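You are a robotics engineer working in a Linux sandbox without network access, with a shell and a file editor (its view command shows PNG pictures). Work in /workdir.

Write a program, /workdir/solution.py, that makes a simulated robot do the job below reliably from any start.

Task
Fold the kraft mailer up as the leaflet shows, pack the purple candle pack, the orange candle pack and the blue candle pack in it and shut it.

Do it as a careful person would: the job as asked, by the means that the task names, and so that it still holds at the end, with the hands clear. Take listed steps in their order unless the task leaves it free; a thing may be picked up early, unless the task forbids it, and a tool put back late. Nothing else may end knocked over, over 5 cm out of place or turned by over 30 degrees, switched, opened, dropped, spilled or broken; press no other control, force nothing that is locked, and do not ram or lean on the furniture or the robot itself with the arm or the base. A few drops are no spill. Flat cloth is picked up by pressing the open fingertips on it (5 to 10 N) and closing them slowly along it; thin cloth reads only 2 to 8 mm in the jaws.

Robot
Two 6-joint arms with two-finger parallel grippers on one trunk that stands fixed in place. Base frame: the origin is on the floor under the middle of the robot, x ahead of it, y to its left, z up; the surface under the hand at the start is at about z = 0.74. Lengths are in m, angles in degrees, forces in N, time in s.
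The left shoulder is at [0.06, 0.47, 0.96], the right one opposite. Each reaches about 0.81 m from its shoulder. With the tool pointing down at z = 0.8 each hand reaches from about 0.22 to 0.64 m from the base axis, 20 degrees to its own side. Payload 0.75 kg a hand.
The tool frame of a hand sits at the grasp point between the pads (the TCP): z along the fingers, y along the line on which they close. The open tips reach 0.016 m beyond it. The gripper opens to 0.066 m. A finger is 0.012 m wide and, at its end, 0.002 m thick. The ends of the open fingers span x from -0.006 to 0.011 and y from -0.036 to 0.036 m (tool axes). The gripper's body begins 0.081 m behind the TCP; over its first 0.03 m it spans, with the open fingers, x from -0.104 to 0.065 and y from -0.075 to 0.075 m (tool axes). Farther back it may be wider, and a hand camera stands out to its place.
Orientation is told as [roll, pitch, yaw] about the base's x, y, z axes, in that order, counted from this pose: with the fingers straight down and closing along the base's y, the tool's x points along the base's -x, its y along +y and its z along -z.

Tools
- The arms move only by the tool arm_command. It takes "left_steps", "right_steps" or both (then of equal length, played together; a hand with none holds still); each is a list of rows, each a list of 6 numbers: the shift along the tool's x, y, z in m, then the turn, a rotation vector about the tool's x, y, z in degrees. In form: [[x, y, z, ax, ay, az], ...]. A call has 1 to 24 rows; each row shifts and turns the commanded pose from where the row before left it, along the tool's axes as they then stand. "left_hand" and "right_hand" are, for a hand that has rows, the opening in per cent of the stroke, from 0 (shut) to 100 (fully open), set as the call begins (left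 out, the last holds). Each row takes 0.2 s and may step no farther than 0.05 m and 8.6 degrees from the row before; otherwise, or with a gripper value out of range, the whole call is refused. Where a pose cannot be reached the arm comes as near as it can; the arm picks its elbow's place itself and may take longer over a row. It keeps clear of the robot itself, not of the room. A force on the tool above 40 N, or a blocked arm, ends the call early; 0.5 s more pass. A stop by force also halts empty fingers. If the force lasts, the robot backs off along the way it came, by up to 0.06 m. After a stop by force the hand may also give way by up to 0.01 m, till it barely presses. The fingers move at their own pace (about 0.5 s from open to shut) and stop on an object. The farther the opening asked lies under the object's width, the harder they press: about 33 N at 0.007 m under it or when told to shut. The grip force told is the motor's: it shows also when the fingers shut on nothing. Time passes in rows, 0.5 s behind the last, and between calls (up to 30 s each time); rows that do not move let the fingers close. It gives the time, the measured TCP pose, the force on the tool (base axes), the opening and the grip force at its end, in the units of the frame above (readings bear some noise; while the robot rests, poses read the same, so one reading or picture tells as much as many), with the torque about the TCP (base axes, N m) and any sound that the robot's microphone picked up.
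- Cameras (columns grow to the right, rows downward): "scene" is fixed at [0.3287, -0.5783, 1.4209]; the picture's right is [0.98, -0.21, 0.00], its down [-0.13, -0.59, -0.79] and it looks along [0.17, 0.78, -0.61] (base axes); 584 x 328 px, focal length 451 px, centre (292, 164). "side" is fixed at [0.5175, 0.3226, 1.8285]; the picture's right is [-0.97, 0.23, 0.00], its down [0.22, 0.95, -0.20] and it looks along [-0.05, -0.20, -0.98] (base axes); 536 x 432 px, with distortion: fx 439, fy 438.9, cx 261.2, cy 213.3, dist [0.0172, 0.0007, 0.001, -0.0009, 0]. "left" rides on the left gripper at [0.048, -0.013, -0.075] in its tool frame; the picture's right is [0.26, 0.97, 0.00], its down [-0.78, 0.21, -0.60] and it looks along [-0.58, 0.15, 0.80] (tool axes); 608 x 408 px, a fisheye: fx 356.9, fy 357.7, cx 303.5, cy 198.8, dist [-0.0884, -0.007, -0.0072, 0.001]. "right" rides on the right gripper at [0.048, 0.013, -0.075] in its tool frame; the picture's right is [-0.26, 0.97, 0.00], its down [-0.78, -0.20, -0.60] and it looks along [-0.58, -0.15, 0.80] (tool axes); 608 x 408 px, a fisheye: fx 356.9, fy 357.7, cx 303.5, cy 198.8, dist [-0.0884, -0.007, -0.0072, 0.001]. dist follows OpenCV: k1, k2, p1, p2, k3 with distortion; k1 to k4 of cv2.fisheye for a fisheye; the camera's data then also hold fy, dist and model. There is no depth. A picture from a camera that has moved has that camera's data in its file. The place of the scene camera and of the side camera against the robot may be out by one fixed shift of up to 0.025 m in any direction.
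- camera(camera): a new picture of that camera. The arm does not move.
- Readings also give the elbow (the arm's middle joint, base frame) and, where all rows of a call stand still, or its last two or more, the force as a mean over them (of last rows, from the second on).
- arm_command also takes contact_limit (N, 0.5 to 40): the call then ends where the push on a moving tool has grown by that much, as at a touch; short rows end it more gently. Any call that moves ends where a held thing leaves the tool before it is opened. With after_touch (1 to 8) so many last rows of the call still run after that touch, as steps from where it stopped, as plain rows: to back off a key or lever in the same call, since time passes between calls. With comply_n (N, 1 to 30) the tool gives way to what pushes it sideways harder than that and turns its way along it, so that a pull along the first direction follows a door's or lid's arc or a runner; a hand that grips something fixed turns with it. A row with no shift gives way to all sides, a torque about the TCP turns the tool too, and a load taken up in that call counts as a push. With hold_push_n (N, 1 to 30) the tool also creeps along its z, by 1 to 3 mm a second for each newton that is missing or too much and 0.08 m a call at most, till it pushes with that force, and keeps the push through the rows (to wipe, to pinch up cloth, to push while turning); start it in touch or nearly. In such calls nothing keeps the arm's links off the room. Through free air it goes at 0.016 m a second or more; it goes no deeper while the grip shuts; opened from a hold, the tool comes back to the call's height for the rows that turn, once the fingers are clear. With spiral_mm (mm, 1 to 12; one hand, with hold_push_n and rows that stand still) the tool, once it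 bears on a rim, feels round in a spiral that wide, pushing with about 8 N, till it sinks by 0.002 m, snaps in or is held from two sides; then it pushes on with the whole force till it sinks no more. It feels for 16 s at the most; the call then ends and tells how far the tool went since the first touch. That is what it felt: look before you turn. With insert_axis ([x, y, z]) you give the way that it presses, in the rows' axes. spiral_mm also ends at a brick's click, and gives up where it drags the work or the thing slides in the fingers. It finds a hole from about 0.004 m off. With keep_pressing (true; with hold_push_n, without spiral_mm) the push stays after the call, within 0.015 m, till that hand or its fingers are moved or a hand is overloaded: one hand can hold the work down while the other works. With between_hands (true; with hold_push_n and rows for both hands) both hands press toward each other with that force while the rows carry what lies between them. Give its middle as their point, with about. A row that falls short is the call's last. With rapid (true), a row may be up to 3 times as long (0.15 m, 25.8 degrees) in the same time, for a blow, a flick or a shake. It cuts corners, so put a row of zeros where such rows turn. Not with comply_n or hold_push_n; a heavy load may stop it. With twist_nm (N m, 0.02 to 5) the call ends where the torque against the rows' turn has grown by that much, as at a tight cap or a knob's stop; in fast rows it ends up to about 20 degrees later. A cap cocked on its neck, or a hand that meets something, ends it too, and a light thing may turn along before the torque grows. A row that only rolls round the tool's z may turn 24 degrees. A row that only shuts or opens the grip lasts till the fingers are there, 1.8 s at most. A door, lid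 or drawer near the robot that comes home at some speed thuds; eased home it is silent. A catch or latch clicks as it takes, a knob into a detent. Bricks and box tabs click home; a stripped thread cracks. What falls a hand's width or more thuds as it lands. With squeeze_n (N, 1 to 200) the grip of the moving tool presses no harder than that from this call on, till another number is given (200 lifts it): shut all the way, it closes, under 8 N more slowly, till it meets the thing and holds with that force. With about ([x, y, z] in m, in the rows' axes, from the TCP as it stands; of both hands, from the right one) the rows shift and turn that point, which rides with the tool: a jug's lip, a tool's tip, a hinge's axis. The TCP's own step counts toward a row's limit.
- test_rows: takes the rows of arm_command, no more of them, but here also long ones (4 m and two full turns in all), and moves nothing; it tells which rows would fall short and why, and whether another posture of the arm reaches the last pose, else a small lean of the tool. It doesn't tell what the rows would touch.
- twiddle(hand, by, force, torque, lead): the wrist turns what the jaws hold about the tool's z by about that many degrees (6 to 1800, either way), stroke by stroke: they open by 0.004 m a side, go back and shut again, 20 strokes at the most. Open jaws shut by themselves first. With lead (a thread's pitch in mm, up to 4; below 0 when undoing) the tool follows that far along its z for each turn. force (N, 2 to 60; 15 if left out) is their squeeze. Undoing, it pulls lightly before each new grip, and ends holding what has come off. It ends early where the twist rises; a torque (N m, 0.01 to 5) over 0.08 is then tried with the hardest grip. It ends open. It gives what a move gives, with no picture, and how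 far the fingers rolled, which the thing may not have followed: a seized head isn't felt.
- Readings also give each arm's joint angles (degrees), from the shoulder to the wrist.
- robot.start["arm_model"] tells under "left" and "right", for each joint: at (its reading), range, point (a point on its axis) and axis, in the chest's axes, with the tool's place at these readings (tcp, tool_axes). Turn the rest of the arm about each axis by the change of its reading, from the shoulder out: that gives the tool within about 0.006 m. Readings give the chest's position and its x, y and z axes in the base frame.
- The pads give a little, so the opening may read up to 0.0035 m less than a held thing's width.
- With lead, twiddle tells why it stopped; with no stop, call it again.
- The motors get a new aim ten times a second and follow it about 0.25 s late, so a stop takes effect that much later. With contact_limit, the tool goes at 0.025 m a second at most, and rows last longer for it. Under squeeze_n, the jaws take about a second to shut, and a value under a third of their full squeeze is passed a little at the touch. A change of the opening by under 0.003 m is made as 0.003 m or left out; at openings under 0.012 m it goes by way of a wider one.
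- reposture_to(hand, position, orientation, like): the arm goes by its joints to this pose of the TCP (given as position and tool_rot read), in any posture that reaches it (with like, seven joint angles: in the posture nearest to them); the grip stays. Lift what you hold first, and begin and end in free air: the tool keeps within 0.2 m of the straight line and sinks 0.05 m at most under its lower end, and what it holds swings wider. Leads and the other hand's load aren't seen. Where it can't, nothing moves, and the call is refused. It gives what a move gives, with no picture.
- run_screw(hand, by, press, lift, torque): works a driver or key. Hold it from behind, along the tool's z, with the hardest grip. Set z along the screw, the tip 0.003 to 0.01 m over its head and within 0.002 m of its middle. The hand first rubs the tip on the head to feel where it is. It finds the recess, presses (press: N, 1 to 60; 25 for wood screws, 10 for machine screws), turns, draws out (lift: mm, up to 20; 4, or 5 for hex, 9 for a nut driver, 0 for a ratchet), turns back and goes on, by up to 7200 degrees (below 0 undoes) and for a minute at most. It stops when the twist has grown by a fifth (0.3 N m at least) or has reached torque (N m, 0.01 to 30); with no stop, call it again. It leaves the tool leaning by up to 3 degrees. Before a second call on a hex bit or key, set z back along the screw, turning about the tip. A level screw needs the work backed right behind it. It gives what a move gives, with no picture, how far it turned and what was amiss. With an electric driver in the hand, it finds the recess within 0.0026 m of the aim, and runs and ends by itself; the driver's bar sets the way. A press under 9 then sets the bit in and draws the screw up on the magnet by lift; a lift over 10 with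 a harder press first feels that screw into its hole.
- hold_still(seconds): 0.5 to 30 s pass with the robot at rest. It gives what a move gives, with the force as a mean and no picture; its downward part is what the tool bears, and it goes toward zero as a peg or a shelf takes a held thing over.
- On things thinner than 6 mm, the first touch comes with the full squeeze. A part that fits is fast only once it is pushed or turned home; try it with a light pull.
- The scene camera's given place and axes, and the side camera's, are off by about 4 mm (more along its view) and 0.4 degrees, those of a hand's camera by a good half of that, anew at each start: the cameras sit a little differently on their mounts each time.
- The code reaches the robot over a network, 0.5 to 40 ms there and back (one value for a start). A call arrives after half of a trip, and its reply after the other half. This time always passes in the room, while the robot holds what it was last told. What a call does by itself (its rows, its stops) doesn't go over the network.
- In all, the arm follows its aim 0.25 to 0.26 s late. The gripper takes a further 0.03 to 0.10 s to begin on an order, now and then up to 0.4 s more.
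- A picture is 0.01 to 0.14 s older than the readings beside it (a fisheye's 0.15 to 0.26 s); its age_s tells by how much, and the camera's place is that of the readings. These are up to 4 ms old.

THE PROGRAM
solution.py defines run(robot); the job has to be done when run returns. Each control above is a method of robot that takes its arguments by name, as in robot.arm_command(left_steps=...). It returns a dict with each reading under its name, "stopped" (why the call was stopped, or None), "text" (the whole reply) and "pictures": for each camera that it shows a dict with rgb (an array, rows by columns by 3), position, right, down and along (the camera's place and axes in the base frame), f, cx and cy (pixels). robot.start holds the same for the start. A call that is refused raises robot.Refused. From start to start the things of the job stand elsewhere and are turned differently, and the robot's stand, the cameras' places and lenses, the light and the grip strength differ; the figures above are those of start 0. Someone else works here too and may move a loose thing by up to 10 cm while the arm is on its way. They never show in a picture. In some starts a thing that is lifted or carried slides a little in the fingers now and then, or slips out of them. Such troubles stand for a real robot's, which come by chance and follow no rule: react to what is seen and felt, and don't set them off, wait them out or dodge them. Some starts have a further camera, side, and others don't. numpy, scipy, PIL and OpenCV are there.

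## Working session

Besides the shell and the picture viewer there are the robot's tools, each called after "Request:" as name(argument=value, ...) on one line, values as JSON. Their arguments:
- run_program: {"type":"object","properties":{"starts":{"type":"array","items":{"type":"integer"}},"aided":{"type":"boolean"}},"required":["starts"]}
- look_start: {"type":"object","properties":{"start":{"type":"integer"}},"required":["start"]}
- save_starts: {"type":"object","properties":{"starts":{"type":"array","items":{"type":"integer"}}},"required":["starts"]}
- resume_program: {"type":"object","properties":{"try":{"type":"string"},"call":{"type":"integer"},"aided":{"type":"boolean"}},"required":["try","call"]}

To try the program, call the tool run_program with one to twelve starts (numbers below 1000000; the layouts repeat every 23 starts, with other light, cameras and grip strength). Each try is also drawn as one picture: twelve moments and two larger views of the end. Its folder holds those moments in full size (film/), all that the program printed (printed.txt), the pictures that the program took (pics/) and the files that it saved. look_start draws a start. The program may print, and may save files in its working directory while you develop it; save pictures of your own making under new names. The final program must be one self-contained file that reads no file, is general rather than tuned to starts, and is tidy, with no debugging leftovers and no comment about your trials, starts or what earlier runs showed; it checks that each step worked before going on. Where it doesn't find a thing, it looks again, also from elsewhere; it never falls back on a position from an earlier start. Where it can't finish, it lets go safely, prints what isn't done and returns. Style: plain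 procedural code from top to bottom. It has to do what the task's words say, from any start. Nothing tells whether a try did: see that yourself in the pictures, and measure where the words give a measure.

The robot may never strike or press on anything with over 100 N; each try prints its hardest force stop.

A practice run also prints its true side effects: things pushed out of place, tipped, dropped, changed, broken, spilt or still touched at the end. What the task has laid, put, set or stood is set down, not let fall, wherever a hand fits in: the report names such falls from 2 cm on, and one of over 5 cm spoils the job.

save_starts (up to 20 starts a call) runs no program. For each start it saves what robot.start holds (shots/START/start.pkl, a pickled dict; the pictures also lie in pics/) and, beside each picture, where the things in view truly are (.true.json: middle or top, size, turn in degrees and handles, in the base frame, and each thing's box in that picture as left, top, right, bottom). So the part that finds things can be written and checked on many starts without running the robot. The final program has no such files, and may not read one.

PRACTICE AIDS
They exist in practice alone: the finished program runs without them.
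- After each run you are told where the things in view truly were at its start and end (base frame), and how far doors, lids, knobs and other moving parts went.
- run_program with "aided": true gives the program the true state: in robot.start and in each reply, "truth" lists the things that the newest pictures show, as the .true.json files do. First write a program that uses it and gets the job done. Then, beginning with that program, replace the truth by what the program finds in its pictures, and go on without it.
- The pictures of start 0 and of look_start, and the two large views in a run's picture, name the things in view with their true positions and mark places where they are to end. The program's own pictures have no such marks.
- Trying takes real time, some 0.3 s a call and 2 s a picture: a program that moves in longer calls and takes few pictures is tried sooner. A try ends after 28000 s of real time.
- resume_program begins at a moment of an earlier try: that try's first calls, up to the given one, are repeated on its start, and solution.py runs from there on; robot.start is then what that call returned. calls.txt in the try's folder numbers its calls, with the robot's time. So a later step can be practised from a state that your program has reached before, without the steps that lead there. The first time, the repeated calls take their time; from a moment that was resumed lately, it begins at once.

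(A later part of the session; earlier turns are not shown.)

```bash
cd /workdir; cat src/g_main.py
```

```text
# ---------------------------------------------------------------- the job

def let_go():
    """Opens the fingers that are at the card and draws them back."""
    job.pinned = False
    for hand, arm in arms.items():
        arm.push = np.zeros(3)
        reposture(hand, joints(hand))
        if arm.load is None and room_around(hand, arm.goal, gap_of(hand), surroundings()) < 12:
            grip(hand, max(gap_of(hand), 24))
            way = trace(hand, arm.goal, [backed(shift(z=6) @ goal_of(hand), 60)], 12)
            drive(hand, way or [])


def achieve(step, done, work, doubts, tries=3):
    """Repeats a piece of work, and a look at the folds that it may change, till it is seen to be done."""
    for attempt in range(tries):
        if done():
            return
        try:
            work(attempt)
        except Trouble as trouble:
            print(f"Trouble with {step}: {trouble}.")
            let_go()
        look(doubts)
    if not done():
        raise Trouble(f"{step} did not work")


def blank_in_reach():
    """Whether the left hand can take the blank by its ear, even if it slips a little while the ear is lifted."""
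    off, slip = job.box[:3, 3] - (415, 240, TABLE), turn(Z, 2.5 * (job.folds[EAR] < 15), job.box[:3, 3])
    way = [slip @ pose for pose in way_to_pinch(EAR, 22)]
    return off[0] < 35 and -45 < off[1] < 60 and best_posture("left", way + front_swing())[0] > 2.5


def slide_blank(attempt):
    askew, by = yaw_of(job.box) + 110, np.array([415, 240, TABLE]) - job.box[:3, 3]
    if abs(askew) > 9:
        by[1] = np.sign(by[1]) * max(abs(by[1]), min(90, 6 * abs(askew)))
    turned = apply(job.box @ turn(Z, -np.clip(askew, -12, 12)), mailer_points(job.folds))
    while by[1] < 90 and (np.abs(apply(invert(job.rack), turned + by)[:, :2]) < (52, 92)).all(1).any():
        by[1] += 10
    if abs(askew) > 9 and -40 < by[1] < 40:
        by[1] = 80
    drag_blank(by * min(1.8, 190 / np.linalg.norm(by)), askew)


def lift_flap(flap, attempt):
    hinge, y, aside = (EAR_HINGE, -78, -30) if flap == EAR else (WING_HINGE, 184, 102)
    pin((125, y), (125, aside))
    raise_edge(-hinge, -149, y, 11 + 2 * attempt, 62 + 4 * attempt)
    job.folds[flap] = 24
    unpin()


def start_front_wall(attempt):
    achieve("placing the blank", blank_in_reach, slide_blank, {}, 14)
    if attempt or job.folds[EAR] < 15:
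        job.folds[EAR] = min(job.folds[EAR], 14)
        achieve("lifting an ear", lambda: job.folds[EAR] > 15, lambda attempt: lift_flap(EAR, attempt), {EAR: (0, 50)})
    swing_front_wall()


def start_back_wall(attempt):
    job.folds[WING] = min(job.folds[WING], 14)
    achieve("lifting a wing", lambda: job.folds[WING] > 15, lambda attempt: lift_flap(WING, attempt), {WING: (0, 50)})
    swing_back_wall()


def crease_back_wall(attempt):
    if not job.pinned:
        pin((168, 0), (140, 0))
    crease_wall("back", product((-82,), (55, 52, 58), (35,), (135, 142, 130), (0, 180)))
    job.creased = True


def crease_front_wall(attempt):
    pin((140, 0), (155, 0), force=30, azimuths=(-113, -100, -126, -87))
    crease_wall("front", product((50, 35), (21, 15), (32, 27), (-100, -112, -88), (270,)))


def fold_walls():
    job.creased = False
    ears = {end: {f"{side} {end} ear": (-30, 30) for side in SIDES} for end in ENDS}
    achieve("raising the front wall", lambda: job.folds["front"] > 35, start_front_wall, {"front": (0, 80), EAR: (0, 50)})
    mark("front")
    achieve("raising the back wall", lambda: job.folds["back"] > 55, start_back_wall, {"back": (0, 100), "lid": (-15, 15), WING: (-25, 50)})
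    job.folds[WING] /= 3
    mark("back")
    achieve("creasing the back wall", lambda: job.creased and job.folds["back"] > 83, crease_back_wall, {"back": (60, 110), **ears["back"]})
    achieve("creasing the front wall", lambda: job.folds["front"] > 80, crease_front_wall, {"front": (40, 110), **ears["front"]})
    unpin()
    mark("walls")


def hold_mailer():
    if astray():
        unpin()
    if job.pinned:
        return
    if job.folds["right inner"] > 70:
        clamp_front((20, 30, 45))
    elif astray():
        clamp_front((50, 60, 40))
    else:
        pin((80, 0), (92, 0))


def nudge_wall(end, attempt):
    hold_mailer()
    right_wall(end, (99 if end == "back" else 95) + 3 * attempt)


def tuck_ear(end):
    hold_mailer()
    (sweep_back_ear if end == "back" else pinch_front_ear)()


def side_rolled():
    return job.clicks >= 2 or job.folds["left inner"] > 75


def close_side(attempt):
    if astray() or not (job.pinned and arms["right"].clamping):
        unpin()
        clamp_front((50, 60, 40))
    if not side_rolled():
        roll_side()
    press_side(18 + 2 * attempt)
    job.pressed = True


def fold_side():
    for end in ("back", "front"):
        ear = f"left {end} ear"
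        achieve(f"folding in a {end} ear", lambda: job.folds[ear] > 80, lambda attempt: tuck_ear(end), {end: (65, 100), ear: (-20, 120)})
        achieve(f"righting the {end} wall", lambda: job.folds[end] > 84, lambda attempt: nudge_wall(end, attempt), {end: (60, 100), ear: (70, 120)})
    mark("ears")
    job.clicks, job.pressed = 0, False
    achieve("rolling a side over", lambda: side_rolled() and job.pressed, close_side, dict.fromkeys(ROLL, (0, 100)))
    job.folds.update(zip(ROLL, (90, 92, 88)))
    mark("side")


def bend_wing(attempt):
    hold_mailer()
    if job.folds[WING] < 25:
        twist_flap(WING, 70, product((172,), (15, 25, 35), (1, -1)))
    pinch_wing(166 + 3 * attempt)


def fold_wing():
    achieve("folding a wing", lambda: job.folds[WING] > 88, bend_wing, {WING: (0, 120), "lid": (-15, 20)})
    mark("wing")


def bend_tuck(attempt):
    hold_mailer()
    twist_flap("tuck", 92 + 6 * attempt, product((-55, -10), (35, 45, 25), (1, -1)))


def turn_mailer(places):
    unpin()
    handed = np.linalg.det(job.box)
    achieve("turning the mailer round", lambda: np.linalg.det(job.box) * handed < 0, lambda attempt: turn_round(*places), {})
    mark("turned")


def place_mailer(place):
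    job.place = place
    achieve("placing the mailer", lambda: steps_between(job.box, place, 8, 4) < 1, lambda attempt: carry_mailer([place]), {})
    mark("placed")


def pack_one(attempt):
    while arms["right"].load is None:
        if not job.slots:
            raise Trouble("no pack is left in the rack")
        find_rack()
        take_pack(job.slots[0])
        job.slots.pop(0)
    lay_pack(job.layers)
    snap("right", "laid")
    true_packs("right")


def count_packs(attempt):
    """Feels the pile, and beside it if a pack has slid off.  A pack that is caught higher up is pressed down at the next attempt."""
    job.layers = feel_packs(-20, 5 * attempt)
    if job.layers == job.laid or (job.layers < job.laid and 0 < feel_packs(45, 5 * attempt) <= len(SLOTS)):
        job.packed = job.laid


def pack_mailer():
    place_mailer(station(*PACK_PLACE))
    job.slots, job.laid, job.packed, job.layers = list(SLOTS), 0, 0, 0
    for _ in SLOTS:
        achieve("taking a candle pack to the mailer", lambda: job.laid > job.packed, pack_one, {})
        achieve("laying a candle pack flat", lambda: job.laid == job.packed, count_packs, {})
    mark("packed")


def close_lid(attempt):
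    unpin()
    stop_front()
    shut_lid()


def prepare():
    calibrate()
    find_rack()
    mark("calibrated")
    look()


def fold_sides():
    fold_side()
    turn_mailer(TURN_AWAY)
    fold_side()


def fold_far_wing():
    fold_wing()
    turn_mailer(TURN_BACK)


def fold_flaps():
    place_mailer(station(*SHUT_PLACE))
    fold_wing()
    achieve("folding the tuck flap", lambda: job.folds["tuck"] > 40, bend_tuck, {"tuck": (0, 70), "lid": (-15, 20)})
    mark("tuck")


def shut_mailer():
    achieve("shutting the lid", lambda: job.folds["lid"] > 80, close_lid, {"lid": (0, 95), "tuck": (30, 100)})


def give_up():
    """Puts back what is held and takes the hands off the mailer, as far as that can be done."""
    for safeguard in [put_back] * (arms["right"].load is not None) + [let_go]:
        try:
            safeguard()
        except (Trouble, job.robot.Refused) as trouble:
            print(f"Trouble with letting go: {trouble}.")


STEPS = (("finding the blank and the rack", prepare), ("raising the front and back walls", fold_walls),
         ("folding the ears and sides in", fold_sides), ("folding the right wing", fold_far_wing),
         ("packing the candle packs", pack_mailer), ("folding the left wing and the tuck flap", fold_flaps), ("shutting the lid", shut_mailer))


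def do_job():
    for index, (name, step) in enumerate(STEPS):
        try:
            step()
        except (Trouble, job.robot.Refused) as trouble:
            note_failure()
            give_up()
            print(f"Stopped, because {trouble}. Not done: {', '.join(name for name, step in STEPS[index:])}.")
            return
    print("The mailer is folded, packed and shut.")


def run(robot):
    begin(robot)
    do_job()
```

```bash
cd /workdir; grep -n '\] \* (\|() \* (\|\] \* [a-z]' src/*.py | cut -c1-220; cat dev/dbg.py | head -150
```

```text
src/b_motion.py:136:    pushes = [arm.push] * len(path) if pushes is None else pushes
src/b_motion.py:201:        drive(hand, [arm.goal] * len(pushes), pushes=pushes)
src/b_motion.py:297:        if a[4] * b[4] < 0:
src/b_motion.py:298:            drive(hand, path + [q for q in line if q[4] * np.sign(a[4]) > 12], gap)
src/b_motion.py:299:            path, line = [], [q for q in line[:-1] if q[4] * np.sign(b[4]) > 12] + [b]
src/c_see.py:16:            outward += [sense * np.cross(unit((*(b - a), 0)), Z)] * count
src/c_see.py:17:            owner += [i] * count
src/c_see.py:71:            x, y = x * scale + 2 * k[2] * x * y + k[3] * (square + 2 * x * x), y * scale + 2 * k[3] * x * y + k[2] * (square + 2 * y * y)
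src/c_see.py:72:    return np.stack([picture["f"] * x + picture["cx"], picture.get("fy", picture["f"]) * y + picture["cy"]], -1)
src/c_see.py:103:    cells = np.clip(starts[..., :2] + shares[..., None] * ways[..., :2] + 300.5, 0, 599).astype(int)
src/c_see.py:120:    contour = points + normal * np.sign(dot(normal, across))[:, None] * model.thickness / 2
src/c_see.py:144:    normal = unit((along - at)[:, ::-1] * (1, -1) + 1e-9)
src/c_see.py:148:    offsets = np.maximum(2, reach * scale)[:, None] * shares
src/c_see.py:149:    inside, outside = (at[:, None] + (offsets + step)[..., None] * normal[:, None] for step in (-1, 1))
src/c_see.py:155:    peaks[:, 1:-1] = strength[:, 1:-1] * (strength[:, 1:-1] >= np.maximum(strength[:, 2:], strength[:, :-2]))
src/c_tune.py:81:        cameras = [hand] + fixed_cameras() * (stop % 4 == 0)
src/c_tune.py:136:        for q in sorted(view_postures(hand, [eye], target), key=lambda q: np.abs(q - arms[hand].goal).max() + 60 * (q[4] * arms[hand].goal[4] < 0)):
src/c_tune.py:173:    return fixed_cameras() + ["left"] + ["right"] * (not job.pinned and arms["right"].load is None)
src/c_tune.py:182:    views, doubts = [], {**doubts, **around(["lid"] * (job.folds["back"] > 0), 10)}
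src/d_fold.py:193:        force = force + force[0] * slant * Y
src/d_fold.py:305:    return apply(pose, (x, ENDS[end] * (WALL_HINGE + height), -CARD / 2)), -pose[:3, 2]
src/d_fold.py:340:    return apply(pose, (-EAR_HINGE - radius, ENDS[end] * (WALL_HINGE + height), -CARD / 2)), -pose[:3, 2]
src/f_pack.py:16:    return shift(PACK_FEET[layer], 8, CARD + PACK[1] * layer) @ turn(Y, tilt) @ shift(x=-PACK[1] / 2) @ upright
src/g_main.py:243:    for safeguard in [put_back] * (arms["right"].load is not None) + [let_go]:
# development aids, appended to the sources
import os,pickle,time,sys,traceback
np.set_printoptions(precision=1,suppress=True,linewidth=200)
OFF={3:{'left':[-0.5,-0.1,0.1,0.2,-1.4,0.3],'right':[0.6,0.3,-0.2,-2.2,0.9,-1.1]},22:{'left':[-1.3,.8,-.5,4.5,.6,.7],'right':[1.4,.1,-.3,-2.2,-1.7,.3]},12:{'left':[-.2,-.2,.2,-1.3,-2.3,-2],'right':[-1.1,-.1,-.1,3.2,-.1,2.1]}}
D=SimpleNamespace(n=0,log=[],out=None,t0=time.time(),pic=0,truth=None,aided=True,running=False,tilt=0,agreed=(0,0))
def P(*a):
    if D.out is None: D.out=open('out.txt','w')
    print('#%d t%.0f'%(D.n,job.reading['clock']),*a,file=D.out,flush=True)
class Counted:
    def __init__(s,r): s.r=r;s.start=r.start;s.Refused=r.Refused
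    def __getattr__(s,k):
        def f(**kw):
            r=getattr(s.r,k)(**kw);D.n+=1
            if k=='camera': D.pic=D.n;D.truth=r.get('truth')
            if k!='camera':
                e=[l for l in r['text'].split('\n') if l and not l.startswith(('left','right','chest','clock','truth','stops so'))]
                if e or r['stopped']: P('  !!',k,r['stopped'],e)
            return r
        return f
def short(k): return {'left':'L','right':'R'}.get(k.split()[0],'')+''.join(w[:2] for w in k.split() if w not in SIDES)
def tname(n):
    n=n[13:].replace('outer wall','outer').replace('inner wall','inner').replace('wall top','top').replace(' wall','').replace('lid wing','wing').replace('tuck flap','tuck')
    return n
def told(truths):
    """the truth of some pictures as (box pose, folds), in the job's own (maybe mirrored) frame"""
    box,f,ax,packs=None,{},{},{}
    for tr in truths:
        for t in tr or []:
            if t['name']=='kraft mailer': box=on_table(1000*t['centre'][0],1000*t['centre'][1],t['yaw']);D.tilt=t.get('tilt',0)
            elif t['name']=='candle pack': packs[tuple(t['centre'])]=t
            elif 'now' in t and t['name'].startswith('kraft'): f[tname(t['name'])]=t['now'];ax[tname(t['name'])]=np.array(t['axis'])
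    D.packs=list(packs.values())
    if box is not None:
        lid=None
        for n,a in ax.items():
            a=box[:3,:3].T@a;s=SIDES.get(n.split()[0],0)
            if 'back ear' in n: f.setdefault('back',np.degrees(np.arctan2(-s*a[2],-s*a[1])))
            if 'front ear' in n: f.setdefault('front',np.degrees(np.arctan2(s*a[2],-s*a[1])))
            if 'wing' in n: lid=np.degrees(np.arctan2(-s*a[2],-s*a[1]))
        if lid is not None and 'back' in f: f.setdefault('lid',wrap(lid-f['back']))
    if job.box is not None and np.linalg.det(job.box)<0:
        f={(k.replace('left','@').replace('right','left').replace('@','right')):v for k,v in f.items()}
        if box is not None: box=box@np.diag([-1,1,1,1])
    return box,f
def where(b): return '(%.0f %.0f %.0f)'%(b[0,3],b[1,3],np.degrees(np.arctan2(-b[0,1],b[1,1]))) if b is not None else '(?)'
def snap(cam,tag=''):
    if not D.aided or cam not in job.robot.start['pictures']: return
    r=job.robot.camera(camera=cam);box,f=told([r.get('truth')])
    D.log.append(dict(tag=tag,views=[dict(name=cam,call=D.pic)]))
    P('[%d]'%(len(D.log)-1),'~'+tag,where(box),'TILT%d'%D.tilt if D.tilt>1 else '',' '.join('%s=%.0f'%(short(k),f[k]) for k in PANELS if abs(f.get(k,0))>2.5 and (abs(f[k]-job.folds[k])>3.5)))
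_view_of,_locate_mailer,_agreement,_solve_calibration,_find_rack=view_of,locate_mailer,agreement,solve_calibration,find_rack
def view_of(name,picture):
    v=_view_of(name,picture);v.call=D.pic;v.truth=D.truth;return v
def agreement(shape,views):
    D.agreed=_agreement(shape,views);return D.agreed
def keep(tag,views,**more):
    D.log.append(dict(tag=tag,views=[dict(name=v.name,call=v.call,picture={k:x for k,x in v.picture.items() if k!='rgb'},given=v.given,read=v.read,gaps=v.gaps,truth=v.truth) for v in views],
        off={h:arms[h].offset.copy() for h in HANDS},mounts={k:v.copy() for k,v in job.mounts.items()},box=job.box,folds=dict(job.folds),**more))
def locate_mailer(views,doubts,*a):
    keep('look',views,doubts=doubts);before=job.box;t0=time.process_time();ok=_locate_mailer(views,doubts,*a);box,f=told([v.truth for v in views]);D.log[-1].update(box2=job.box,folds2=dict(job.folds))
    d=invert(before)@job.box;err=''
    if box is not None:
        e=job.box[:2,3]-box[:2,3]-job.gauge;err='E(%.0f %.0f %.0f)%s'%(*e,yaw_of(invert(box)@job.box),' TILT%d'%D.tilt if D.tilt>1 else '')
    P('[%d]'%(len(D.log)-1),'LOOK' if doubts else 'look','' if ok else 'FAILED',where(job.box),'d(%.0f %.0f %.0f)'%(d[0,3],d[1,3],yaw_of(d)),err,'%d %.2f'%D.agreed,
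      ' '.join('%s=%.0f%s'%(short(k)+'*'*(k not in doubts),job.folds[k],'/%.0f'%f[k] if k in f else '') for k in PANELS if k in doubts or abs(f.get(k,job.folds[k])-job.folds[k])>5.5),'%.0fs'%(time.process_time()-t0) if doubts else '')
    return ok
def solve_calibration(views):
    keep('calibration',views);w=_solve_calibration(views);box,f=told([v.truth for v in views]);job.gauge=job.box[:2,3]-box[:2,3] if box is not None else np.zeros(2)
    P('[%d] calibrated'%(len(D.log)-1),len(views),'slip %.1f'%w,where(job.box),'gauge',job.gauge,*[arms[h].offset for h in HANDS]);return w
def find_rack():
    v=_find_rack();keep('rack',[v],rack=job.rack);t=[t for t in v.truth or [] if t['name']=='order rack']
    P('[%d] rack'%(len(D.log)-1),where(job.rack),t and where(on_table(1000*t[0]['centre'][0],1000*t[0]['centre'][1],t[0]['yaw'])),'%d %.2f'%D.agreed);return v
_rack_still_there=rack_still_there
def rack_still_there():
    r=_rack_still_there();P('rack still',r,'%d %.2f'%D.agreed);return r
import builtins
def print(*a,**k):
    if 'file' not in k and D.running: P('PRINT',*a)
    builtins.print(*a,**k)
def launch(robot,side=None):
    begin(Counted(robot));D.aided='truth' in robot.start;job.gauge=np.zeros(2)
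    if side is None: side=int(1e4*robot.start['pictures']['scene']['position'][0])%2
    if not side: job.mounts.pop('side',0)
    P('cameras',list(job.mounts))
def say(tag,h,finger=0):
    Mi=invert(job.box);g=gap_of(h);a=apply(Mi@pose_of(h),(0,finger*g/2,0));d=apply(Mi@goal_of(h),(0,finger*g/2,0));i=lambda v:' '.join('%.0f'%x for x in v)
    P(tag,h[0],i(a),'| err',i(a-d),'| F',i(Mi[:3,:3]@job.reading[h+'_contact_force']),'| gap %.1f'%g,'q [',i(joints(h)))
def mark(name):
    while os.path.exists('mark_%s.pkl'%name): name+='2'
    pickle.dump(dict(log=D.log),open('log.pkl','wb'))
    st=dict(n=D.n,job={k:v for k,v in vars(job).items() if k not in('robot','reading')},arms={h:vars(arms[h]) for h in HANDS},reading={k:v for k,v in job.reading.items() if k not in('pictures','truth')})
    pickle.dump(st,open('mark_%s.pkl'%name,'wb'));P('MARK',name)
def resume(robot,path=None):
    import glob
    if path is None:
        for path in sorted(glob.glob('/workdir/runs/*/mark_*.pkl'))[::-1]:
            r=pickle.load(open(path,'rb'))['reading']
            if abs(r['clock']-robot.start['clock'])<8 and np.allclose(r['left_position']+r['right_position'],robot.start['left_position']+robot.start['right_position'],atol=4e-4): break
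        else: raise Exception('no mark')
        path=path[14:]
    D.aided='truth' in robot.start;D.mark=path.split('mark_')[1][:-4]
    st=pickle.load(open('/workdir/runs/'+path,'rb'));job.robot=Counted(robot);job.reading=st['reading'];vars(job).update(st['job']);D.n=st['n']
    for h in HANDS: vars(arms[h]).update(st['arms'][h])
def fresh(robot,s):
    begin(Counted(robot))
    for h in HANDS: arms[h].offset=np.array(OFF[s][h],float);restart(h)
    tr=robot.start['truth'];m=[t for t in tr if t['name']=='kraft mailer'][0];job.box=on_table(1000*m['centre'][0],1000*m['centre'][1],m['yaw'])
    r=[t for t in tr if t['name']=='order rack']
    if r: job.obstacles=[apply(on_table(1000*r[0]['centre'][0],1000*r[0]['centre'][1],r[0]['yaw']),[(x,y,z) for x in range(-60,61,15) for y in range(-100,101,20) for z in(10,35,60,85)])]
def guarded(f):
    D.running=True
    try: f()
    except Exception as e: P('FAILED',repr(e),' < '.join('%s:%d'%(t.name,t.lineno) for t in traceback.extract_tb(e.__traceback__)[::-1]))
    finally: pickle.dump(dict(log=D.log),open('log.pkl','wb'));P('real %.0f'%(time.time()-D.t0))

def parkboth():
    for h,y in(('left',400),('right',-300)): reposture(h,postures(h,aim((340,y,960),-Z,Y))[0])
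OFF_XY={0: [0.428, 0.267], 1: [0.422, 0.154], 2: [0.355, 0.121], 3: [0.362, 0.038], 4: [0.423, 0.273], 5: [0.409, 0.261], 6: [0.365, 0.181], 7: [0.334, 0.185], 8: [0.355, 0.211], 9: [0.378, 0.242], 10: [0.437, 0.205], 11: [0.357, 0.204], 12: [0.398, 0.108], 13: [0.425, 0.197], 14: [0.46, 0.298], 15: [0.384, 0.218], 16: [0.347, 0.079], 17: [0.441, 0.218], 18: [0.335, 0.27], 19: [0.431, 0.234], 20: [0.415, 0.248], 21: [0.338, 0.256], 22: [0.385, 0.007]}

def note_option(o,a,b): P('  option',o,'card %.0f arm %.0f'%(a,b))
def start_of(robot):
    m=[t for t in robot.start['truth'] if t['name']=='kraft mailer'][0]['centre']
    s=min(OFF_XY,key=lambda k:np.hypot(OFF_XY[k][0]-m[0],OFF_XY[k][1]-m[1]))
    OFF.setdefault(s,{h:[0]*6 for h in HANDS});fresh(robot,s);P('start',s)
def rejoin(robot,s):
    r=robot.hold_still(seconds=.5);job.robot,job.reading=Counted(robot),r
    job.box, job.folds, job.obstacles, job.pinned = None, dict.fromkeys(PANELS, 0.0), [], False
    for h,arm in arms.items():
        arm.offset,arm.push,arm.load=np.array(OFF[s][h],float),np.zeros(3),None;restart(h);reposture(h,arm.goal)
    snap('side')
def angle_of(cam,name):
    tr=job.robot.camera(camera=cam).get('truth') or []
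    return {tname(t['name']):t['now'] for t in tr if 'now' in t and t['name'].startswith('kraft')}.get(name,np.nan)
def why(stages):
    out=[]
    for i,at in enumerate(stages):
        w={n:hand_clearance(at.pose,at.gap,apply(panel_frame(n,at.folds),SAMPLES[n]),30*(n in at.touch))+6*(n in at.touch) for n in PANELS}
        n=min(w,key=w.get);out.append((w[n],i,n))
    return '%.0f stage %d %s'%min(out)
def survey(hand,options,plan,least=0):
    for o in options:
        st=plan(*o);print(o,why(st),'arm %.0f'%best_posture(hand,[in_room(a.pose) for a in st],(False,))[0])
    raise Trouble('surveyed')
def variant(options):
    try: k=int(open('/workdir/dev/variant.txt').read())
    except Exception: k=0
    open('/workdir/dev/variant.txt','w').write(str(k+1));P('variant',options[k%len(options)]);return options[k%len(options)]
def arm_why(hand,poses):
    theirs=cKDTree(arm_points(other(hand),arms[other(hand)].goal,gap_of(other(hand))));out=[]
    if not postures(hand,poses[0]): return 'far0'
```

```bash
cd /workdir; cat src/d_fold.py
```

```text
# ---------------------------------------------------------------- working on the card
# The left hand works while the right one pins the mailer down.  A piece of work is a list of stages in the
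# mailer's frame.  Once the mailer is turned round, that frame is mirrored, so the side worked on is always "left".

EAR, WING = "left front ear", "left wing"
FRONT_PLACE = (412, 238, -107), (403, 252, -107)
WING_PLACE = (346, 235, -102), (346, 245, -102)
BACK_PLACE = (398, 240, -94), (378, 258, -98)
PACK_PLACE = (376, 112, -88), (368, 150, -84)
SHUT_PLACE = (405, 160, -94), (405, 175, -94)
WALL_OF = {EAR: "front", WING: "back"}
ROLL = ("left outer", "left top", "left inner")


def in_room(pose, box=None):
    pose = (job.box if box is None else box) @ pose
    return pose @ np.diag([1, np.sign(np.linalg.det(pose)), 1, 1])


def stage(pose, gap=0, push=(0, 0, 0), folds=None, touch=()):
    """A hand's pose, its opening and push (N), the folds at that time, and the panels that its tips may touch."""
    return SimpleNamespace(pose=pose, gap=gap, push=np.array(push, float), folds={**job.folds, **(folds or {})}, touch=touch)


def clearance(at):
    """How far the hand stays from the table, the card and the rack at a stage."""
    room = min(hand_clearance(at.pose, at.gap, mailer_points(at.folds, at.touch)), hand_corners(at.pose, at.gap, 40)[:, 2].min() + 4,
               hand_clearance(in_room(at.pose), at.gap, job.obstacles) - 6)
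    for name in at.touch:
        room = min(room, hand_clearance(at.pose, at.gap, apply(panel_frame(name, at.folds), SAMPLES[name]), 30) + 6)
    return room


def best_option(hand, options, plan, least):
    """The stages of the option that leaves the hand and the arm most room, and the posture to begin them in."""
    best, chosen = least, None
    for option in options:
        stages = plan(*option)
        room = 8
        for at in stages:
            room = room if room <= best else min(room, clearance(at))
        if room > best:
            play_room, q, _ = best_posture(hand, [in_room(at.pose) for at in stages], (False,))
            note_option(option, room, play_room)
            if q is not None and min(room, play_room - 4) > best:
                best, chosen = min(room, play_room - 4), (stages, q)
    if chosen is None:
        raise Trouble(f"the {hand} hand finds no room to work")
    return chosen


def still_there():
    """Looks at the mailer once more when a hand has arrived, and tells whether it is still about where it was."""
    before = job.box
    if not locate_mailer(take_views(cameras_on_mailer()), {}) and not job.pinned:
        raise Trouble("the mailer is not where it was")
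    return steps_between(before, job.box, 10, 4) < 1


def choose(hand, options, plan, least=-5):
    """Takes the hand to the first stage of the best option.  Returns its stages."""
    options = list(options)
    for _ in range(3):
        stages, q = best_option(hand, options, plan, least)
        travel(hand, q, stages[0].gap)
        if still_there():
            break
    return stages


def play(hand, stages, pace=15.0, squeeze=FULL_SQUEEZE):
    for gap, group in groupby(stages, lambda at: at.gap):
        group = list(group)
        move(hand, [in_room(at.pose) for at in group], pace, gap, squeeze, [job.box[:3, :3] @ at.push for at in group])


def fingertip(place, tilt, toward, roll, normal=None):
    """Shut fingers that lean by tilt toward an azimuth.  At roll 0 they close in the plane in which they lean,
    at 270 the camera is underneath.  With a normal, they touch a face at place."""
    pose = aim(place, leaning(tilt, toward), spin(Z, toward) @ (-cos(tilt), 0, sin(tilt))) @ turn(Z, roll)
    if normal is not None:
        pose[:3, 3] += normal * (np.abs(normal @ pose[:3, :2]) @ (5, 2))
    return pose


def backed(pose, distance):
    return pose @ shift(z=-distance)


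def withdraw(hand, distance=50, up=0):
    """Draws the hand back along the fingers, or more upward where the arm can't follow."""
    for share in (1, 0.7, 0.4, 0):
        raised = shift(z=up) @ goal_of(hand)
        poses = [raised, shift(z=0.6 * distance * (1 - share)) @ backed(raised, share * distance)]
        path = trace(hand, arms[hand].goal, poses)
        if path and min(joint_room(q) for q in path) > -3:
            break
    move(hand, poses)


def rest_of(bend):
    """Where a fold springs back to after it was held at an angle."""
    return 0.63 * (bend - 10)


def unpin():
    if job.pinned:
        job.pinned = False
        if arms["right"].clamping:
            press("right", 0)
            grip("right", 30)
        withdraw("right", 60, 12)


def pin(*spots, force=27, azimuths=(-113, -100, -126, -140, -155, -87)):
    """Presses the mailer on the table with the right fingertips, at the spot where they have most room."""
    unpin()
    lying = [name for name in PANELS if panel_frame(name, job.folds)[2, 2] > 0.98]

    def plan(place, tilt, toward):
        way = job.box[:3, :3].T @ (cos(toward), sin(toward), 0)
        spot = fingertip((*place, CARD), tilt, np.degrees(np.arctan2(way[1], way[0])), 270, Z)
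        return [stage(pose, touch=lying) for pose in (backed(shift(z=12) @ spot, 40), shift(z=12) @ spot, shift(z=-1) @ spot)]

    stages = choose("right", product(spots, (44, 36, 51), azimuths), plan)
    job.pinned, arms["right"].clamping = True, False
    play("right", stages[1:], 12)
    press("right", force)
    say("pin", "right")


def astray():
    return steps_between(job.box, job.place, 17, 6) > 1


def clamp_front(places, force=28):
    """Takes the front wall with the right hand, slides the mailer back to its place if it has strayed, and holds it down."""
    def plan(x, tilt):
        spot = fingertip((x, -WALL_HINGE - 1.5, 44 + max(0, x - 40) / 4), tilt, 0, 270)
        return [stage(pose, 30) for pose in (backed(shift(z=40) @ spot, 20), shift(z=40) @ spot, spot)]

    stages = choose("right", product(places, (50, 44, 56, 38)), plan)
    job.pinned = arms["right"].clamping = True
    play("right", stages[1:], 12)
    if grip("right", 0) < 0.8:
        raise Trouble("the fingers missed the front wall")
    reposture("right", joints("right"))
    if astray():
        move("right", [job.place @ invert(job.box) @ goal_of("right")], 10)
        job.box = job.place
    press("right", force)
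    say("clamp", "right")


def brace(force):
    """Lets the right hand lean (N, in the mailer's frame) against a push that the left one is about to give."""
    arm = arms["right"]
    drive("right", [arm.goal] * 3, pushes=np.linspace(arm.push, arm.push * Z + job.box[:3, :3] @ force, 4)[1:])


def drag_blank(by, askew):
    """Slides the flat blank under the fingertips.  It follows about half of the way, and turns if pulled off its middle."""
    middle, aside = apply(job.box, (0, 58, CARD - 1)), np.cross(Z, unit(by))
    for lever, ahead, share in ((140, -0.25, 1), (110, -0.25, 1), (110, 0, 0.8), (80, -0.3, 0.7), (40, 0.2, 0.5), (0, -0.25, 0.5)):
        start = aim(middle + lever * np.clip(askew / 12, -1, 1) * aside + ahead * by, -Z, aside)
        end = frame(share * by) @ start
        if best_posture("left", [shift(z=30) @ start, start, end])[0] > 0 and np.linalg.norm(end[:2, 3] - SHOULDER["left"][:2]) < 570:
            break
    roll = reach("left", [shift(z=30) @ start, start, end], 30)
    if not still_there():
        return
    move("left", [start @ roll], 10)
    press("left", 12)
    move("left", [end @ roll], 35, pushes=[arms["left"].push])
    withdraw("left", 50, 12)
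    job.box = frame(0.5 * share * by) @ job.box


def raise_edge(hinge_x, edge_x, y, push=11, top=62):
    """Lifts a flap off the table: one open fingertip pushes on its edge and carries it round its fold."""
    hinge, gap = np.array([hinge_x, y, 0.0]), 28
    to_pin = apply(invert(job.box), pose_of("right")[:3, 3]) - (edge_x, y, 0)
    slant = to_pin[1] / to_pin[0]

    def ray(angle):
        return np.array([-cos(angle), 0, sin(angle)])

    def at(radius, angle, z=0, force=(0, 0, 0), turned=None):
        tilt = 14 - 0.7 * (angle if turned is None else turned)
        along, up = np.array([sin(tilt), 0, -cos(tilt)]), np.array([cos(tilt), 0, sin(tilt)])
        force = force + force[0] * slant * Y
        return stage(aim(hinge + radius * ray(angle) + z * Z + up * gap / 2, along, up) @ roll, gap, force)

    def fingertip_at():
        return min((apply(invert(job.box) @ pose_of("left"), side * gap / 2 * Y) - hinge for side in (1, -1)), key=lambda tip: tip[0])

    radius, roll = hinge_x - edge_x, np.eye(4)
    outline = [at(radius + 8, 0, 35), at(radius + 8, 0), at(radius, top / 2), at(radius, top), at(radius + 20, 20, 40)]
    roll = reach("left", [in_room(step.pose) for step in outline], gap)
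    if not still_there():
        raise Trouble("the blank has moved")
    play("left", [at(radius + 8, 0, 8)], 12)
    settle("left")
    play("left", [at(radius + 8, 0, -1)], 5)
    press("left", 6)
    brace(-4 * X)
    down = arms["left"].push[2]
    play("left", [at(radius + r, 0, -1, ((push - 1.2 * down) * share, 0, down))
                  for r, share in zip(np.linspace(6, -4, 6), (0.4, 0.6, 0.8, 1, 1, 1))]
         + [at(radius - 4, 0, -1, (push - 1.2 * down * share, 0, down * share)) for share in (0.75, 0.5, 0.25, 0)])
    say("in", "left")
    radius = -fingertip_at()[0] - 1
    play("left", [at(radius, angle, 0, -push * ray(angle)) for angle in [0, 1, 2, 4, 7, 10, *np.linspace(14, top, 9)]])
    say("arc", "left")
    lag = np.clip(top - np.degrees(np.arctan2(fingertip_at()[2], -fingertip_at()[0])), 0, 16)
    play("left", [at(radius, top + part * lag, 0, -push * ray(top), top) for part in (0.5, 1)])
    say("arc", "left")
    wait(2)
    play("left", [at(radius + r, top * part, 0, -push * share * ray(top * part))
                  for r, part, share in ((0, 0.85, 1), (0, 0.7, 0.8), (0, 0.55, 0.6), (2, 0.5, 0.3), (8, 0.45, 0), (14, 0.45, 0))]
         + [at(radius + 20, 20, 40)])
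    brace(0 * X)


# where the fingers pinch a raised flap, in the flap's own frame
PINCHES = {WING: aim((-132, 172, 0), (sin(78), -cos(78), 0), Z), EAR: aim((-131, -87, 0), (sin(68), cos(68), 0), Z)}


def pinch_pose(flap, wall, angle, box=None):
    return in_room(panel_frame(flap, {WALL_OF[flap]: wall, flap: angle}) @ PINCHES[flap], box)


def way_to_pinch(flap, angle):
    """The poses by which the fingers slide onto a flap that stands at an angle, and lift it further."""
    entry = pinch_pose(flap, 0, angle)
    entry = turn(job.box[:3, 1], 39 - angle, entry[:3, 3]) @ entry
    return [backed(entry, 32), entry, pinch_pose(flap, 0, 52)]


def take_flap(flap, later):
    """Pinches a raised flap, and takes the blank by it to the first of the later poses."""
    roll = reach("left", way_to_pinch(flap, job.folds[flap]) + later, 28)
    if not still_there():
        raise Trouble("the blank has moved")
    way = way_to_pinch(flap, job.folds[flap])
    move("left", [way[1] @ roll], 12)
    say("entered", "left")
    if grip("left", 0) < 0.8:
        raise Trouble(f"the fingers missed the {flap}")
    move("left", [way[2] @ roll, later[0] @ roll], 20)
    job.folds[flap] = 52


def swing_flap(flap, steps, pace):
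    """Takes the pinched flap and its wall through pairs of angles."""
    grasp, poses = invert(job.box @ panel_frame(flap, job.folds)) @ goal_of("left"), []
    for job.folds[WALL_OF[flap]], job.folds[flap] in steps:
        poses.append(job.box @ panel_frame(flap, job.folds) @ grasp)
    move("left", poses, pace)


FRONT_SWING = ((0, 52), (25, 52), (52, 45), (75, 30), (95, 15), (75, 30), (52, 27))
BACK_SWING = ((0, 52), (15, 50), (30, 45), (50, 35), (70, 20), (95, 8), (112, 0), (128, -8), (144, -18))


def front_swing():
    return ([pinch_pose(EAR, wall, ear, station(*FRONT_PLACE)) for wall, ear in FRONT_SWING]
            + [pinch_pose(EAR, *FRONT_SWING[-1], station(*WING_PLACE))])


def swing_front_wall():
    """Takes the blank to its place by the raised ear, swings the front wall up, and takes the blank on."""
    take_flap(EAR, front_swing())
    job.box = station(*FRONT_PLACE)
    pin((140, 0))
    swing_flap(EAR, FRONT_SWING[1:5], 15)
    wait(5)
    snap("scene", "swung")
    swing_flap(EAR, FRONT_SWING[5:], 15)
    unpin()
    move("left", [station(*WING_PLACE) @ invert(job.box) @ goal_of("left")], 20)
    job.box = station(*WING_PLACE)
    grip("left", 24)
    withdraw("left", 45)


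def swing_back_wall():
    """Takes the blank to its place by the raised wing and swings the back wall over, with the lid in line."""
    take_flap(WING, [pinch_pose(WING, wall, wing, station(*BACK_PLACE)) for wall, wing in BACK_SWING])
    job.box = job.place = station(*BACK_PLACE)
    pin((168, 0), (140, 0))
    swing_flap(WING, BACK_SWING[1:], 20)
    wait(9)
    snap("scene", "swung")
    swing_flap(WING, ((128, -12), (112, -4), (98, 10), (86, 10), (78, 0)), 20)
    grip("left", 30)
    withdraw("left")


def wall_face(end, angle, x, height):
    """A place on the outer face of the front or back wall, and the face's normal."""
    pose = panel_frame(end, {end: angle})
    return apply(pose, (x, ENDS[end] * (WALL_HINGE + height), -CARD / 2)), -pose[:3, 2]


def crease_wall(end, options, force=19, bend=146):
    """Pushes a wall far over and holds it down, so that it springs back to upright."""
    e, now = ENDS[end], job.folds[end]

    def plan(x, first_tilt, last_tilt, toward, roll):
        def at(angle, strain, away=0):
            place, normal = wall_face(end, angle, x, 55)
            push = -0.11 * strain * normal - e * Y * np.interp(angle, (50, 80), (4, 0)) * (not away) - Z * strain / 25
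            if angle < 65 and end == "front":
                place, normal = wall_face(end, angle, x, 65)[0] + (0, 5, -9), -Y
            pose = fingertip(place + e * away * Y, np.interp(angle, (now, bend), (first_tilt, last_tilt)), toward, roll, normal)
            return stage(pose, 0, push, {end: now if away else angle}, () if away else (end,))

        near = at(now, 0, 14)
        down = [at(angle, angle - max(now, rest_of(angle))) for angle in np.linspace(now, bend, 16)]
        up = [at(angle, max(0, angle - 88)) for angle in np.linspace(bend, 84, 9)]
        return [stage(backed(near.pose, 40)), near] + down + up + [stage(at(84, 0, 14).pose, folds={end: 84})]

    stages = choose("left", options, plan, -11)
    play("left", stages[1:18], 10)
    press("left", force)
    say("creased", "left")
    wait(9)
    snap("scene", "held")
    play("left", stages[17:], 10)
    withdraw("left", 60)
    job.folds.update({end: 89, f"left {end} ear": -11 - 6 * e, f"right {end} ear": -15 - 2 * e})


def ear_face(end, angle, radius, height):
    """A place on the outer face of an ear, and the face's normal."""
    pose = panel_frame(f"left {end} ear", {**job.folds, f"left {end} ear": angle})
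    return apply(pose, (-EAR_HINGE - radius, ENDS[end] * (WALL_HINGE + height), -CARD / 2)), -pose[:3, 2]


def sweep_back_ear(bend=172):
    """Sweeps the ear into the mailer from behind and holds it there, so that it springs back to square."""
    name = "left back ear"
    now = job.folds[name]

    def plan(tilt, toward):
        def at(angle, strain=0):
            place, normal = ear_face("back", angle, np.interp(angle, (50, 100), (38, 35)), np.interp(angle, (0, 70), (12, 18)))
            pose = fingertip(place, tilt, np.interp(angle, (40, bend), (185, toward)), 270, normal)
            return stage(pose, 0, -0.05 * strain * normal, {name: max(angle, now)}, (name,))

        near = shift(y=14) @ at(now - 10).pose
        inward = [at(angle, max(0, angle - max(now, rest_of(angle)))) for angle in np.linspace(now - 10, bend, 15)]
        outward = [at(angle, max(0, angle - rest_of(bend))) for angle in np.linspace(bend, rest_of(bend) - 14, 7)]
        return [stage(backed(near, 45)), stage(backed(near, 20)), stage(near)] + inward + outward

    stages = choose("left", product((50, 46, 54), (212, 204, 196)), plan, -12)
    play("left", stages[1:18])
    say("ear", "left")
    wait(7)
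    snap("left", "held")
    play("left", stages[18:])
    withdraw("left")
    job.folds.update({name: 90, "back": job.folds["back"] - 10})


def pinch_front_ear():
    """Sweeps the ear in with one finger and pinches it against its wall, which the other finger keeps upright.
    The hand leans away at first, since an ear that is pushed high up tips its wall and digs into the base."""
    now = job.folds[EAR]

    def plan(aside, first_lean, last_lean, side):
        def at(place, gap, finger, angle):
            lean = np.interp(angle, (45, 110), (first_lean, last_lean))
            pose = aim(place, np.tan(np.radians((aside, lean, -45))), side * Y) @ shift(y=-side * finger * gap / 2)
            return stage(pose, gap, folds={EAR: max(angle, now)}, touch=(EAR, "front"))

        def sweeping(angle):
            place, normal = ear_face("front", angle, np.interp(angle, (50, 90), (40, 30)), np.interp(angle, (0, 60, 122), (15, 20, 30)))
            return at(place + normal * np.interp(angle, (0, 90, 150), (4, 7, 3)), 24 + 10 * np.digitize(angle, (45, 65, 85)), 1, angle)

        def holding(wall, gap, angle):
            return at(wall_face("front", wall, -70, np.interp(gap, (7, 44), (38, 48)))[0], gap, -1, angle)

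        near = shift(y=-10) @ sweeping(now - 10).pose
        return ([stage(backed(near, 45), 24), stage(near, 24)] + [sweeping(angle) for angle in np.linspace(now - 10, 122, 10)]
                + [at(holding(88, 7, 178).pose[:3, 3], gap, 0, angle) for gap, angle in ((54, 132), (7, 178))]
                + [holding(wall, 44, 95) for wall in (80, 95, 84)])

    stages = choose("left", product((20, 27, 14), (25, 21), (10, 4), (1, -1)), plan)
    play("left", stages[1:14])
    wait(3)
    say("ear", "left")
    snap("left", "held")
    play("left", stages[14:], 5)
    withdraw("left")
    job.folds.update({EAR: 95, "front": 88})


def right_wall(end, to):
    """Pushes a wall that has sagged outward back to upright.  The back one is pushed by the wing, where the hand has room."""
    now = job.folds[end]

    def plan(tilt, toward, roll):
        def at(angle):
            if end == "front":
                place, normal = wall_face(end, angle, -30, 48)
            else:
                wing = panel_frame(WING, {**job.folds, end: angle})
                place, normal = apply(wing, (-112, 160, -CARD / 2)), -wing[:3, 2]
            return stage(fingertip(place, tilt, toward, roll, normal), 0, -normal * (angle > now), {end: max(angle, now)}, (end, WING))

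        away = 14 if end == "front" else 9
        return [stage(backed(at(now - away).pose, 45)), at(now - away), at(to), at(now - 0.7 * away)]

    options = {"back": product((42, 55), (135, 150), (180, 270, 90)), "front": product((24, 14, 34), (-125, -110, -140), (270,))}
    stages = choose("left", options[end], plan)
    play("left", stages[1:2])
    play("left", stages[2:3], 6)
    say("nudge", "left")
    snap("scene", "nudged")
    play("left", stages[3:], 10)
    withdraw("left")
    job.folds[end] = 88


def side_pose(tip, tilt, gap, finger, lean):
    """The hand over the side, tilted outward and leaning away from the lid, with its inner (1) or outer (-1) tip at a place."""
    along, up = np.array([sin(tilt), 0, -cos(tilt)]), np.array([cos(tilt), 0, sin(tilt)])
    pose = aim(np.array(tip) - finger * up * gap / 2, along, -up)
    return turn(X, lean + tilt / 11, pose[:3, 3]) @ pose


def roll_side(radius=28):
    """Gets under the side while the right hand tips the mailer up.  Stands the side up, rolls it over the ears by
    a push close to its top, straddles it and squeezes it shut.  A side that has sprung back is taken up where it is."""
    outer, top = job.folds["left outer"], job.folds["left top"]

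    def plan(y, lean, roll):
        def at(x, z, tilt, gap, finger, folds, push=(0, 0, 0), dy=0):
            pose = side_pose((x, y + dy, z), tilt, gap, finger, lean) @ turn(Z, roll)
            return stage(pose, gap, push, dict(zip(ROLL, folds)), ROLL)

        under = [at(x, z, 48, 0, 1, (17, 0, 0)) for x, z in ((-258, 40), (-256, 9), (-224, 9))]
        up = [at(x, z, tilt, gap, 1, (max(angle, outer), 0, 0)) for x, z, tilt, gap, angle in (
            (-219, 16, 48, 0, 19), (-207, 42, 48, 0, 31), (-186, 70, 48, 0, 45), (-160, 89, 50, 0, 60),
            (-133, 70 + radius, 54, 30, 75), (-107, 66.5 + radius, 54, 56, 90)) if angle > outer - 28]
        over = [at(-OUTER_HINGE + radius * sin(angle), 66.5 + radius * cos(angle), 54, 56, 1, (90, angle, 0),
                   (force * cos(angle), 0, -force * sin(angle))) for angle, force in ((10, 3), (25, 6), (45, 6), (70, 6), (95, 6))]
        astride = [at(x, z, tilt, gap, -1, (90, 92, inner), (0, 0, -force), dy) for x, dy, z, tilt, gap, inner, force in (
            (-105, 0, 24, 42, 48, 20, 8), (-105, 0, 24, 30, 42, 40, 6), (-105, 2, 22, 18, 38, 50, 2), (-105, 4, 21, 6, 36, 55, 0),
            (-105.5, 6, 21, -6, 36, 60, 0), (-110, 8, 21, -12, 36, 60, 0), (-103, 8, 26, -12, 0, 60, 0))]
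        home = [at(-100, z, 0, 0, 0, (90, 80, 100), (0, 0, -force), 8) for z, force in ((21, 6), (16, 14))]
        if top > 25:
            lead = [at(x, z, 54, OPEN, -1, (angle, top, job.folds["left inner"])) for x, z, angle in (
                (-185, 45, outer), (-150, 30, outer), (-122, 30, max(outer, 62)), (-106, 28, 88))]
        elif outer > 25:
            lead = [stage(backed(up[0].pose, 40))] + up + over
        else:
            lead = under + up + over
        return lead + astride + home

    stages = choose("left", [(-22, 18, 0), (-22, 14, 0), (-14, 6, 180), (-14, 12, 180)], plan, -16)
    lead, astride, home = stages[1:-9], stages[-9:-2], stages[-2:]
    if max(outer, top) <= 25:
        play("left", lead[:1], 10)
        press("right", 0)
        held = goal_of("right")
        move("right", [job.box @ turn(Y, 4, OUTER_HINGE * X) @ turn(X, -14, WALL_HINGE * Y) @ invert(job.box) @ held], 8)
        play("left", lead[1:3], 8)
        move("right", [held], 8)
        press("right", 28)
        lead = lead[3:]
    play("left", lead[:-5], 12)
    brace(-4 * X)
    play("left", lead[-5:], 5)
    say("over", "left", 1 if abs(wrap(yaw_of(stages[0].pose))) < 90 else -1)
    snap("scene", "over")
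    if np.linalg.norm(pose_of("left")[:3, 3] - goal_of("left")[:3, 3]) > 17:
        raise Trouble("the side does not roll over")
    play("left", astride[:2], 5)
    brace(0 * X)
    play("left", astride[2:-1], 12)
    play("left", astride[-1:], 4)
    wait(1)
    say("shut", "left")
    snap("left", "shut")
    grip("left", 0, 9)
    reposture("left", joints("left"))
    play("left", home, 5, 9)
    say("dragged", "left")
    snap("left", "dragged")
    grip("left", 30)
    withdraw("left", 80)
    job.folds.update(dict.fromkeys((*ROLL, "left front ear", "left back ear"), 90))


def press_side(force=18):
    """Presses the top of the side down with the flank of the fingers, so that its tabs click into their slots."""
    def plan(y, tilt, toward):
        def at(z):
            return stage(fingertip((-95.5, y, z), tilt, toward, 270) @ shift(x=-10.6, z=20), touch=ROLL)

        return [stage(backed(at(90).pose, 30)), at(90), at(76), at(69)]

    stages = choose("left", product((-16, -8), (44, 50), (200, 190, 180)), plan)
    play("left", stages[1:3], 10)
    play("left", stages[3:], 3)
    press("left", force)
    say("pressed", "left")
    play("left", stages[2::-1], 10)
    job.folds.update(dict.fromkeys(ENDS, 88))


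def carry_mailer(places):
    """Slides the mailer through some places by its finished side."""
    watch("right", [places[-1][:3, 3] + (x, -370, 280) for x in (-40, 20)], places[-1][:3, 3])
    for lean, roll in ((6, 180), (12, 180), (16, 0)):
        grasp = side_pose((-100, -16, 40), 0, 0, 0, lean) @ turn(Z, roll)
        poses = [in_room(backed(grasp, 60))] + [in_room(grasp, box) for box in [job.box] + places]
        if best_posture("left", poses, (False,))[0] > 0:
            break
    reach("left", poses, 34, (False,))
    if not still_there():
        raise Trouble("the mailer has moved")
    move("left", [in_room(grasp)], 15)
    if grip("left", 0) < 4:
        raise Trouble("the fingers missed the side")
    say("carrying", "left")
    move("left", poses[2:], 22)
    job.box = job.place = places[-1]
    grip("left", 34)
    withdraw("left", 60)


def turn_round(*places):
    """Turns the mailer by half a turn through some places, and mirrors its frame."""
    mirror = np.diag([np.sign(np.linalg.det(job.box)), 1, 1, 1])
    carry_mailer([on_table(*place) @ mirror for place in places])
    job.box = job.place = job.box @ np.diag([-1, 1, 1, 1])
    job.folds = {name: job.folds[name.replace("left", "right") if "left" in name else name.replace("right", "left")] for name in PANELS}


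TURN_AWAY = ((390, 290, -85), (400, 295, -60), (415, 295, -30), (425, 280, 0), (420, 245, 30), (405, 200, 58), (385, 165, 85))
TURN_BACK = ((400, 190, 110), (410, 210, 145), (420, 215, 180), (420, 210, 215), (410, 195, 240), (400, 180, 265))
```

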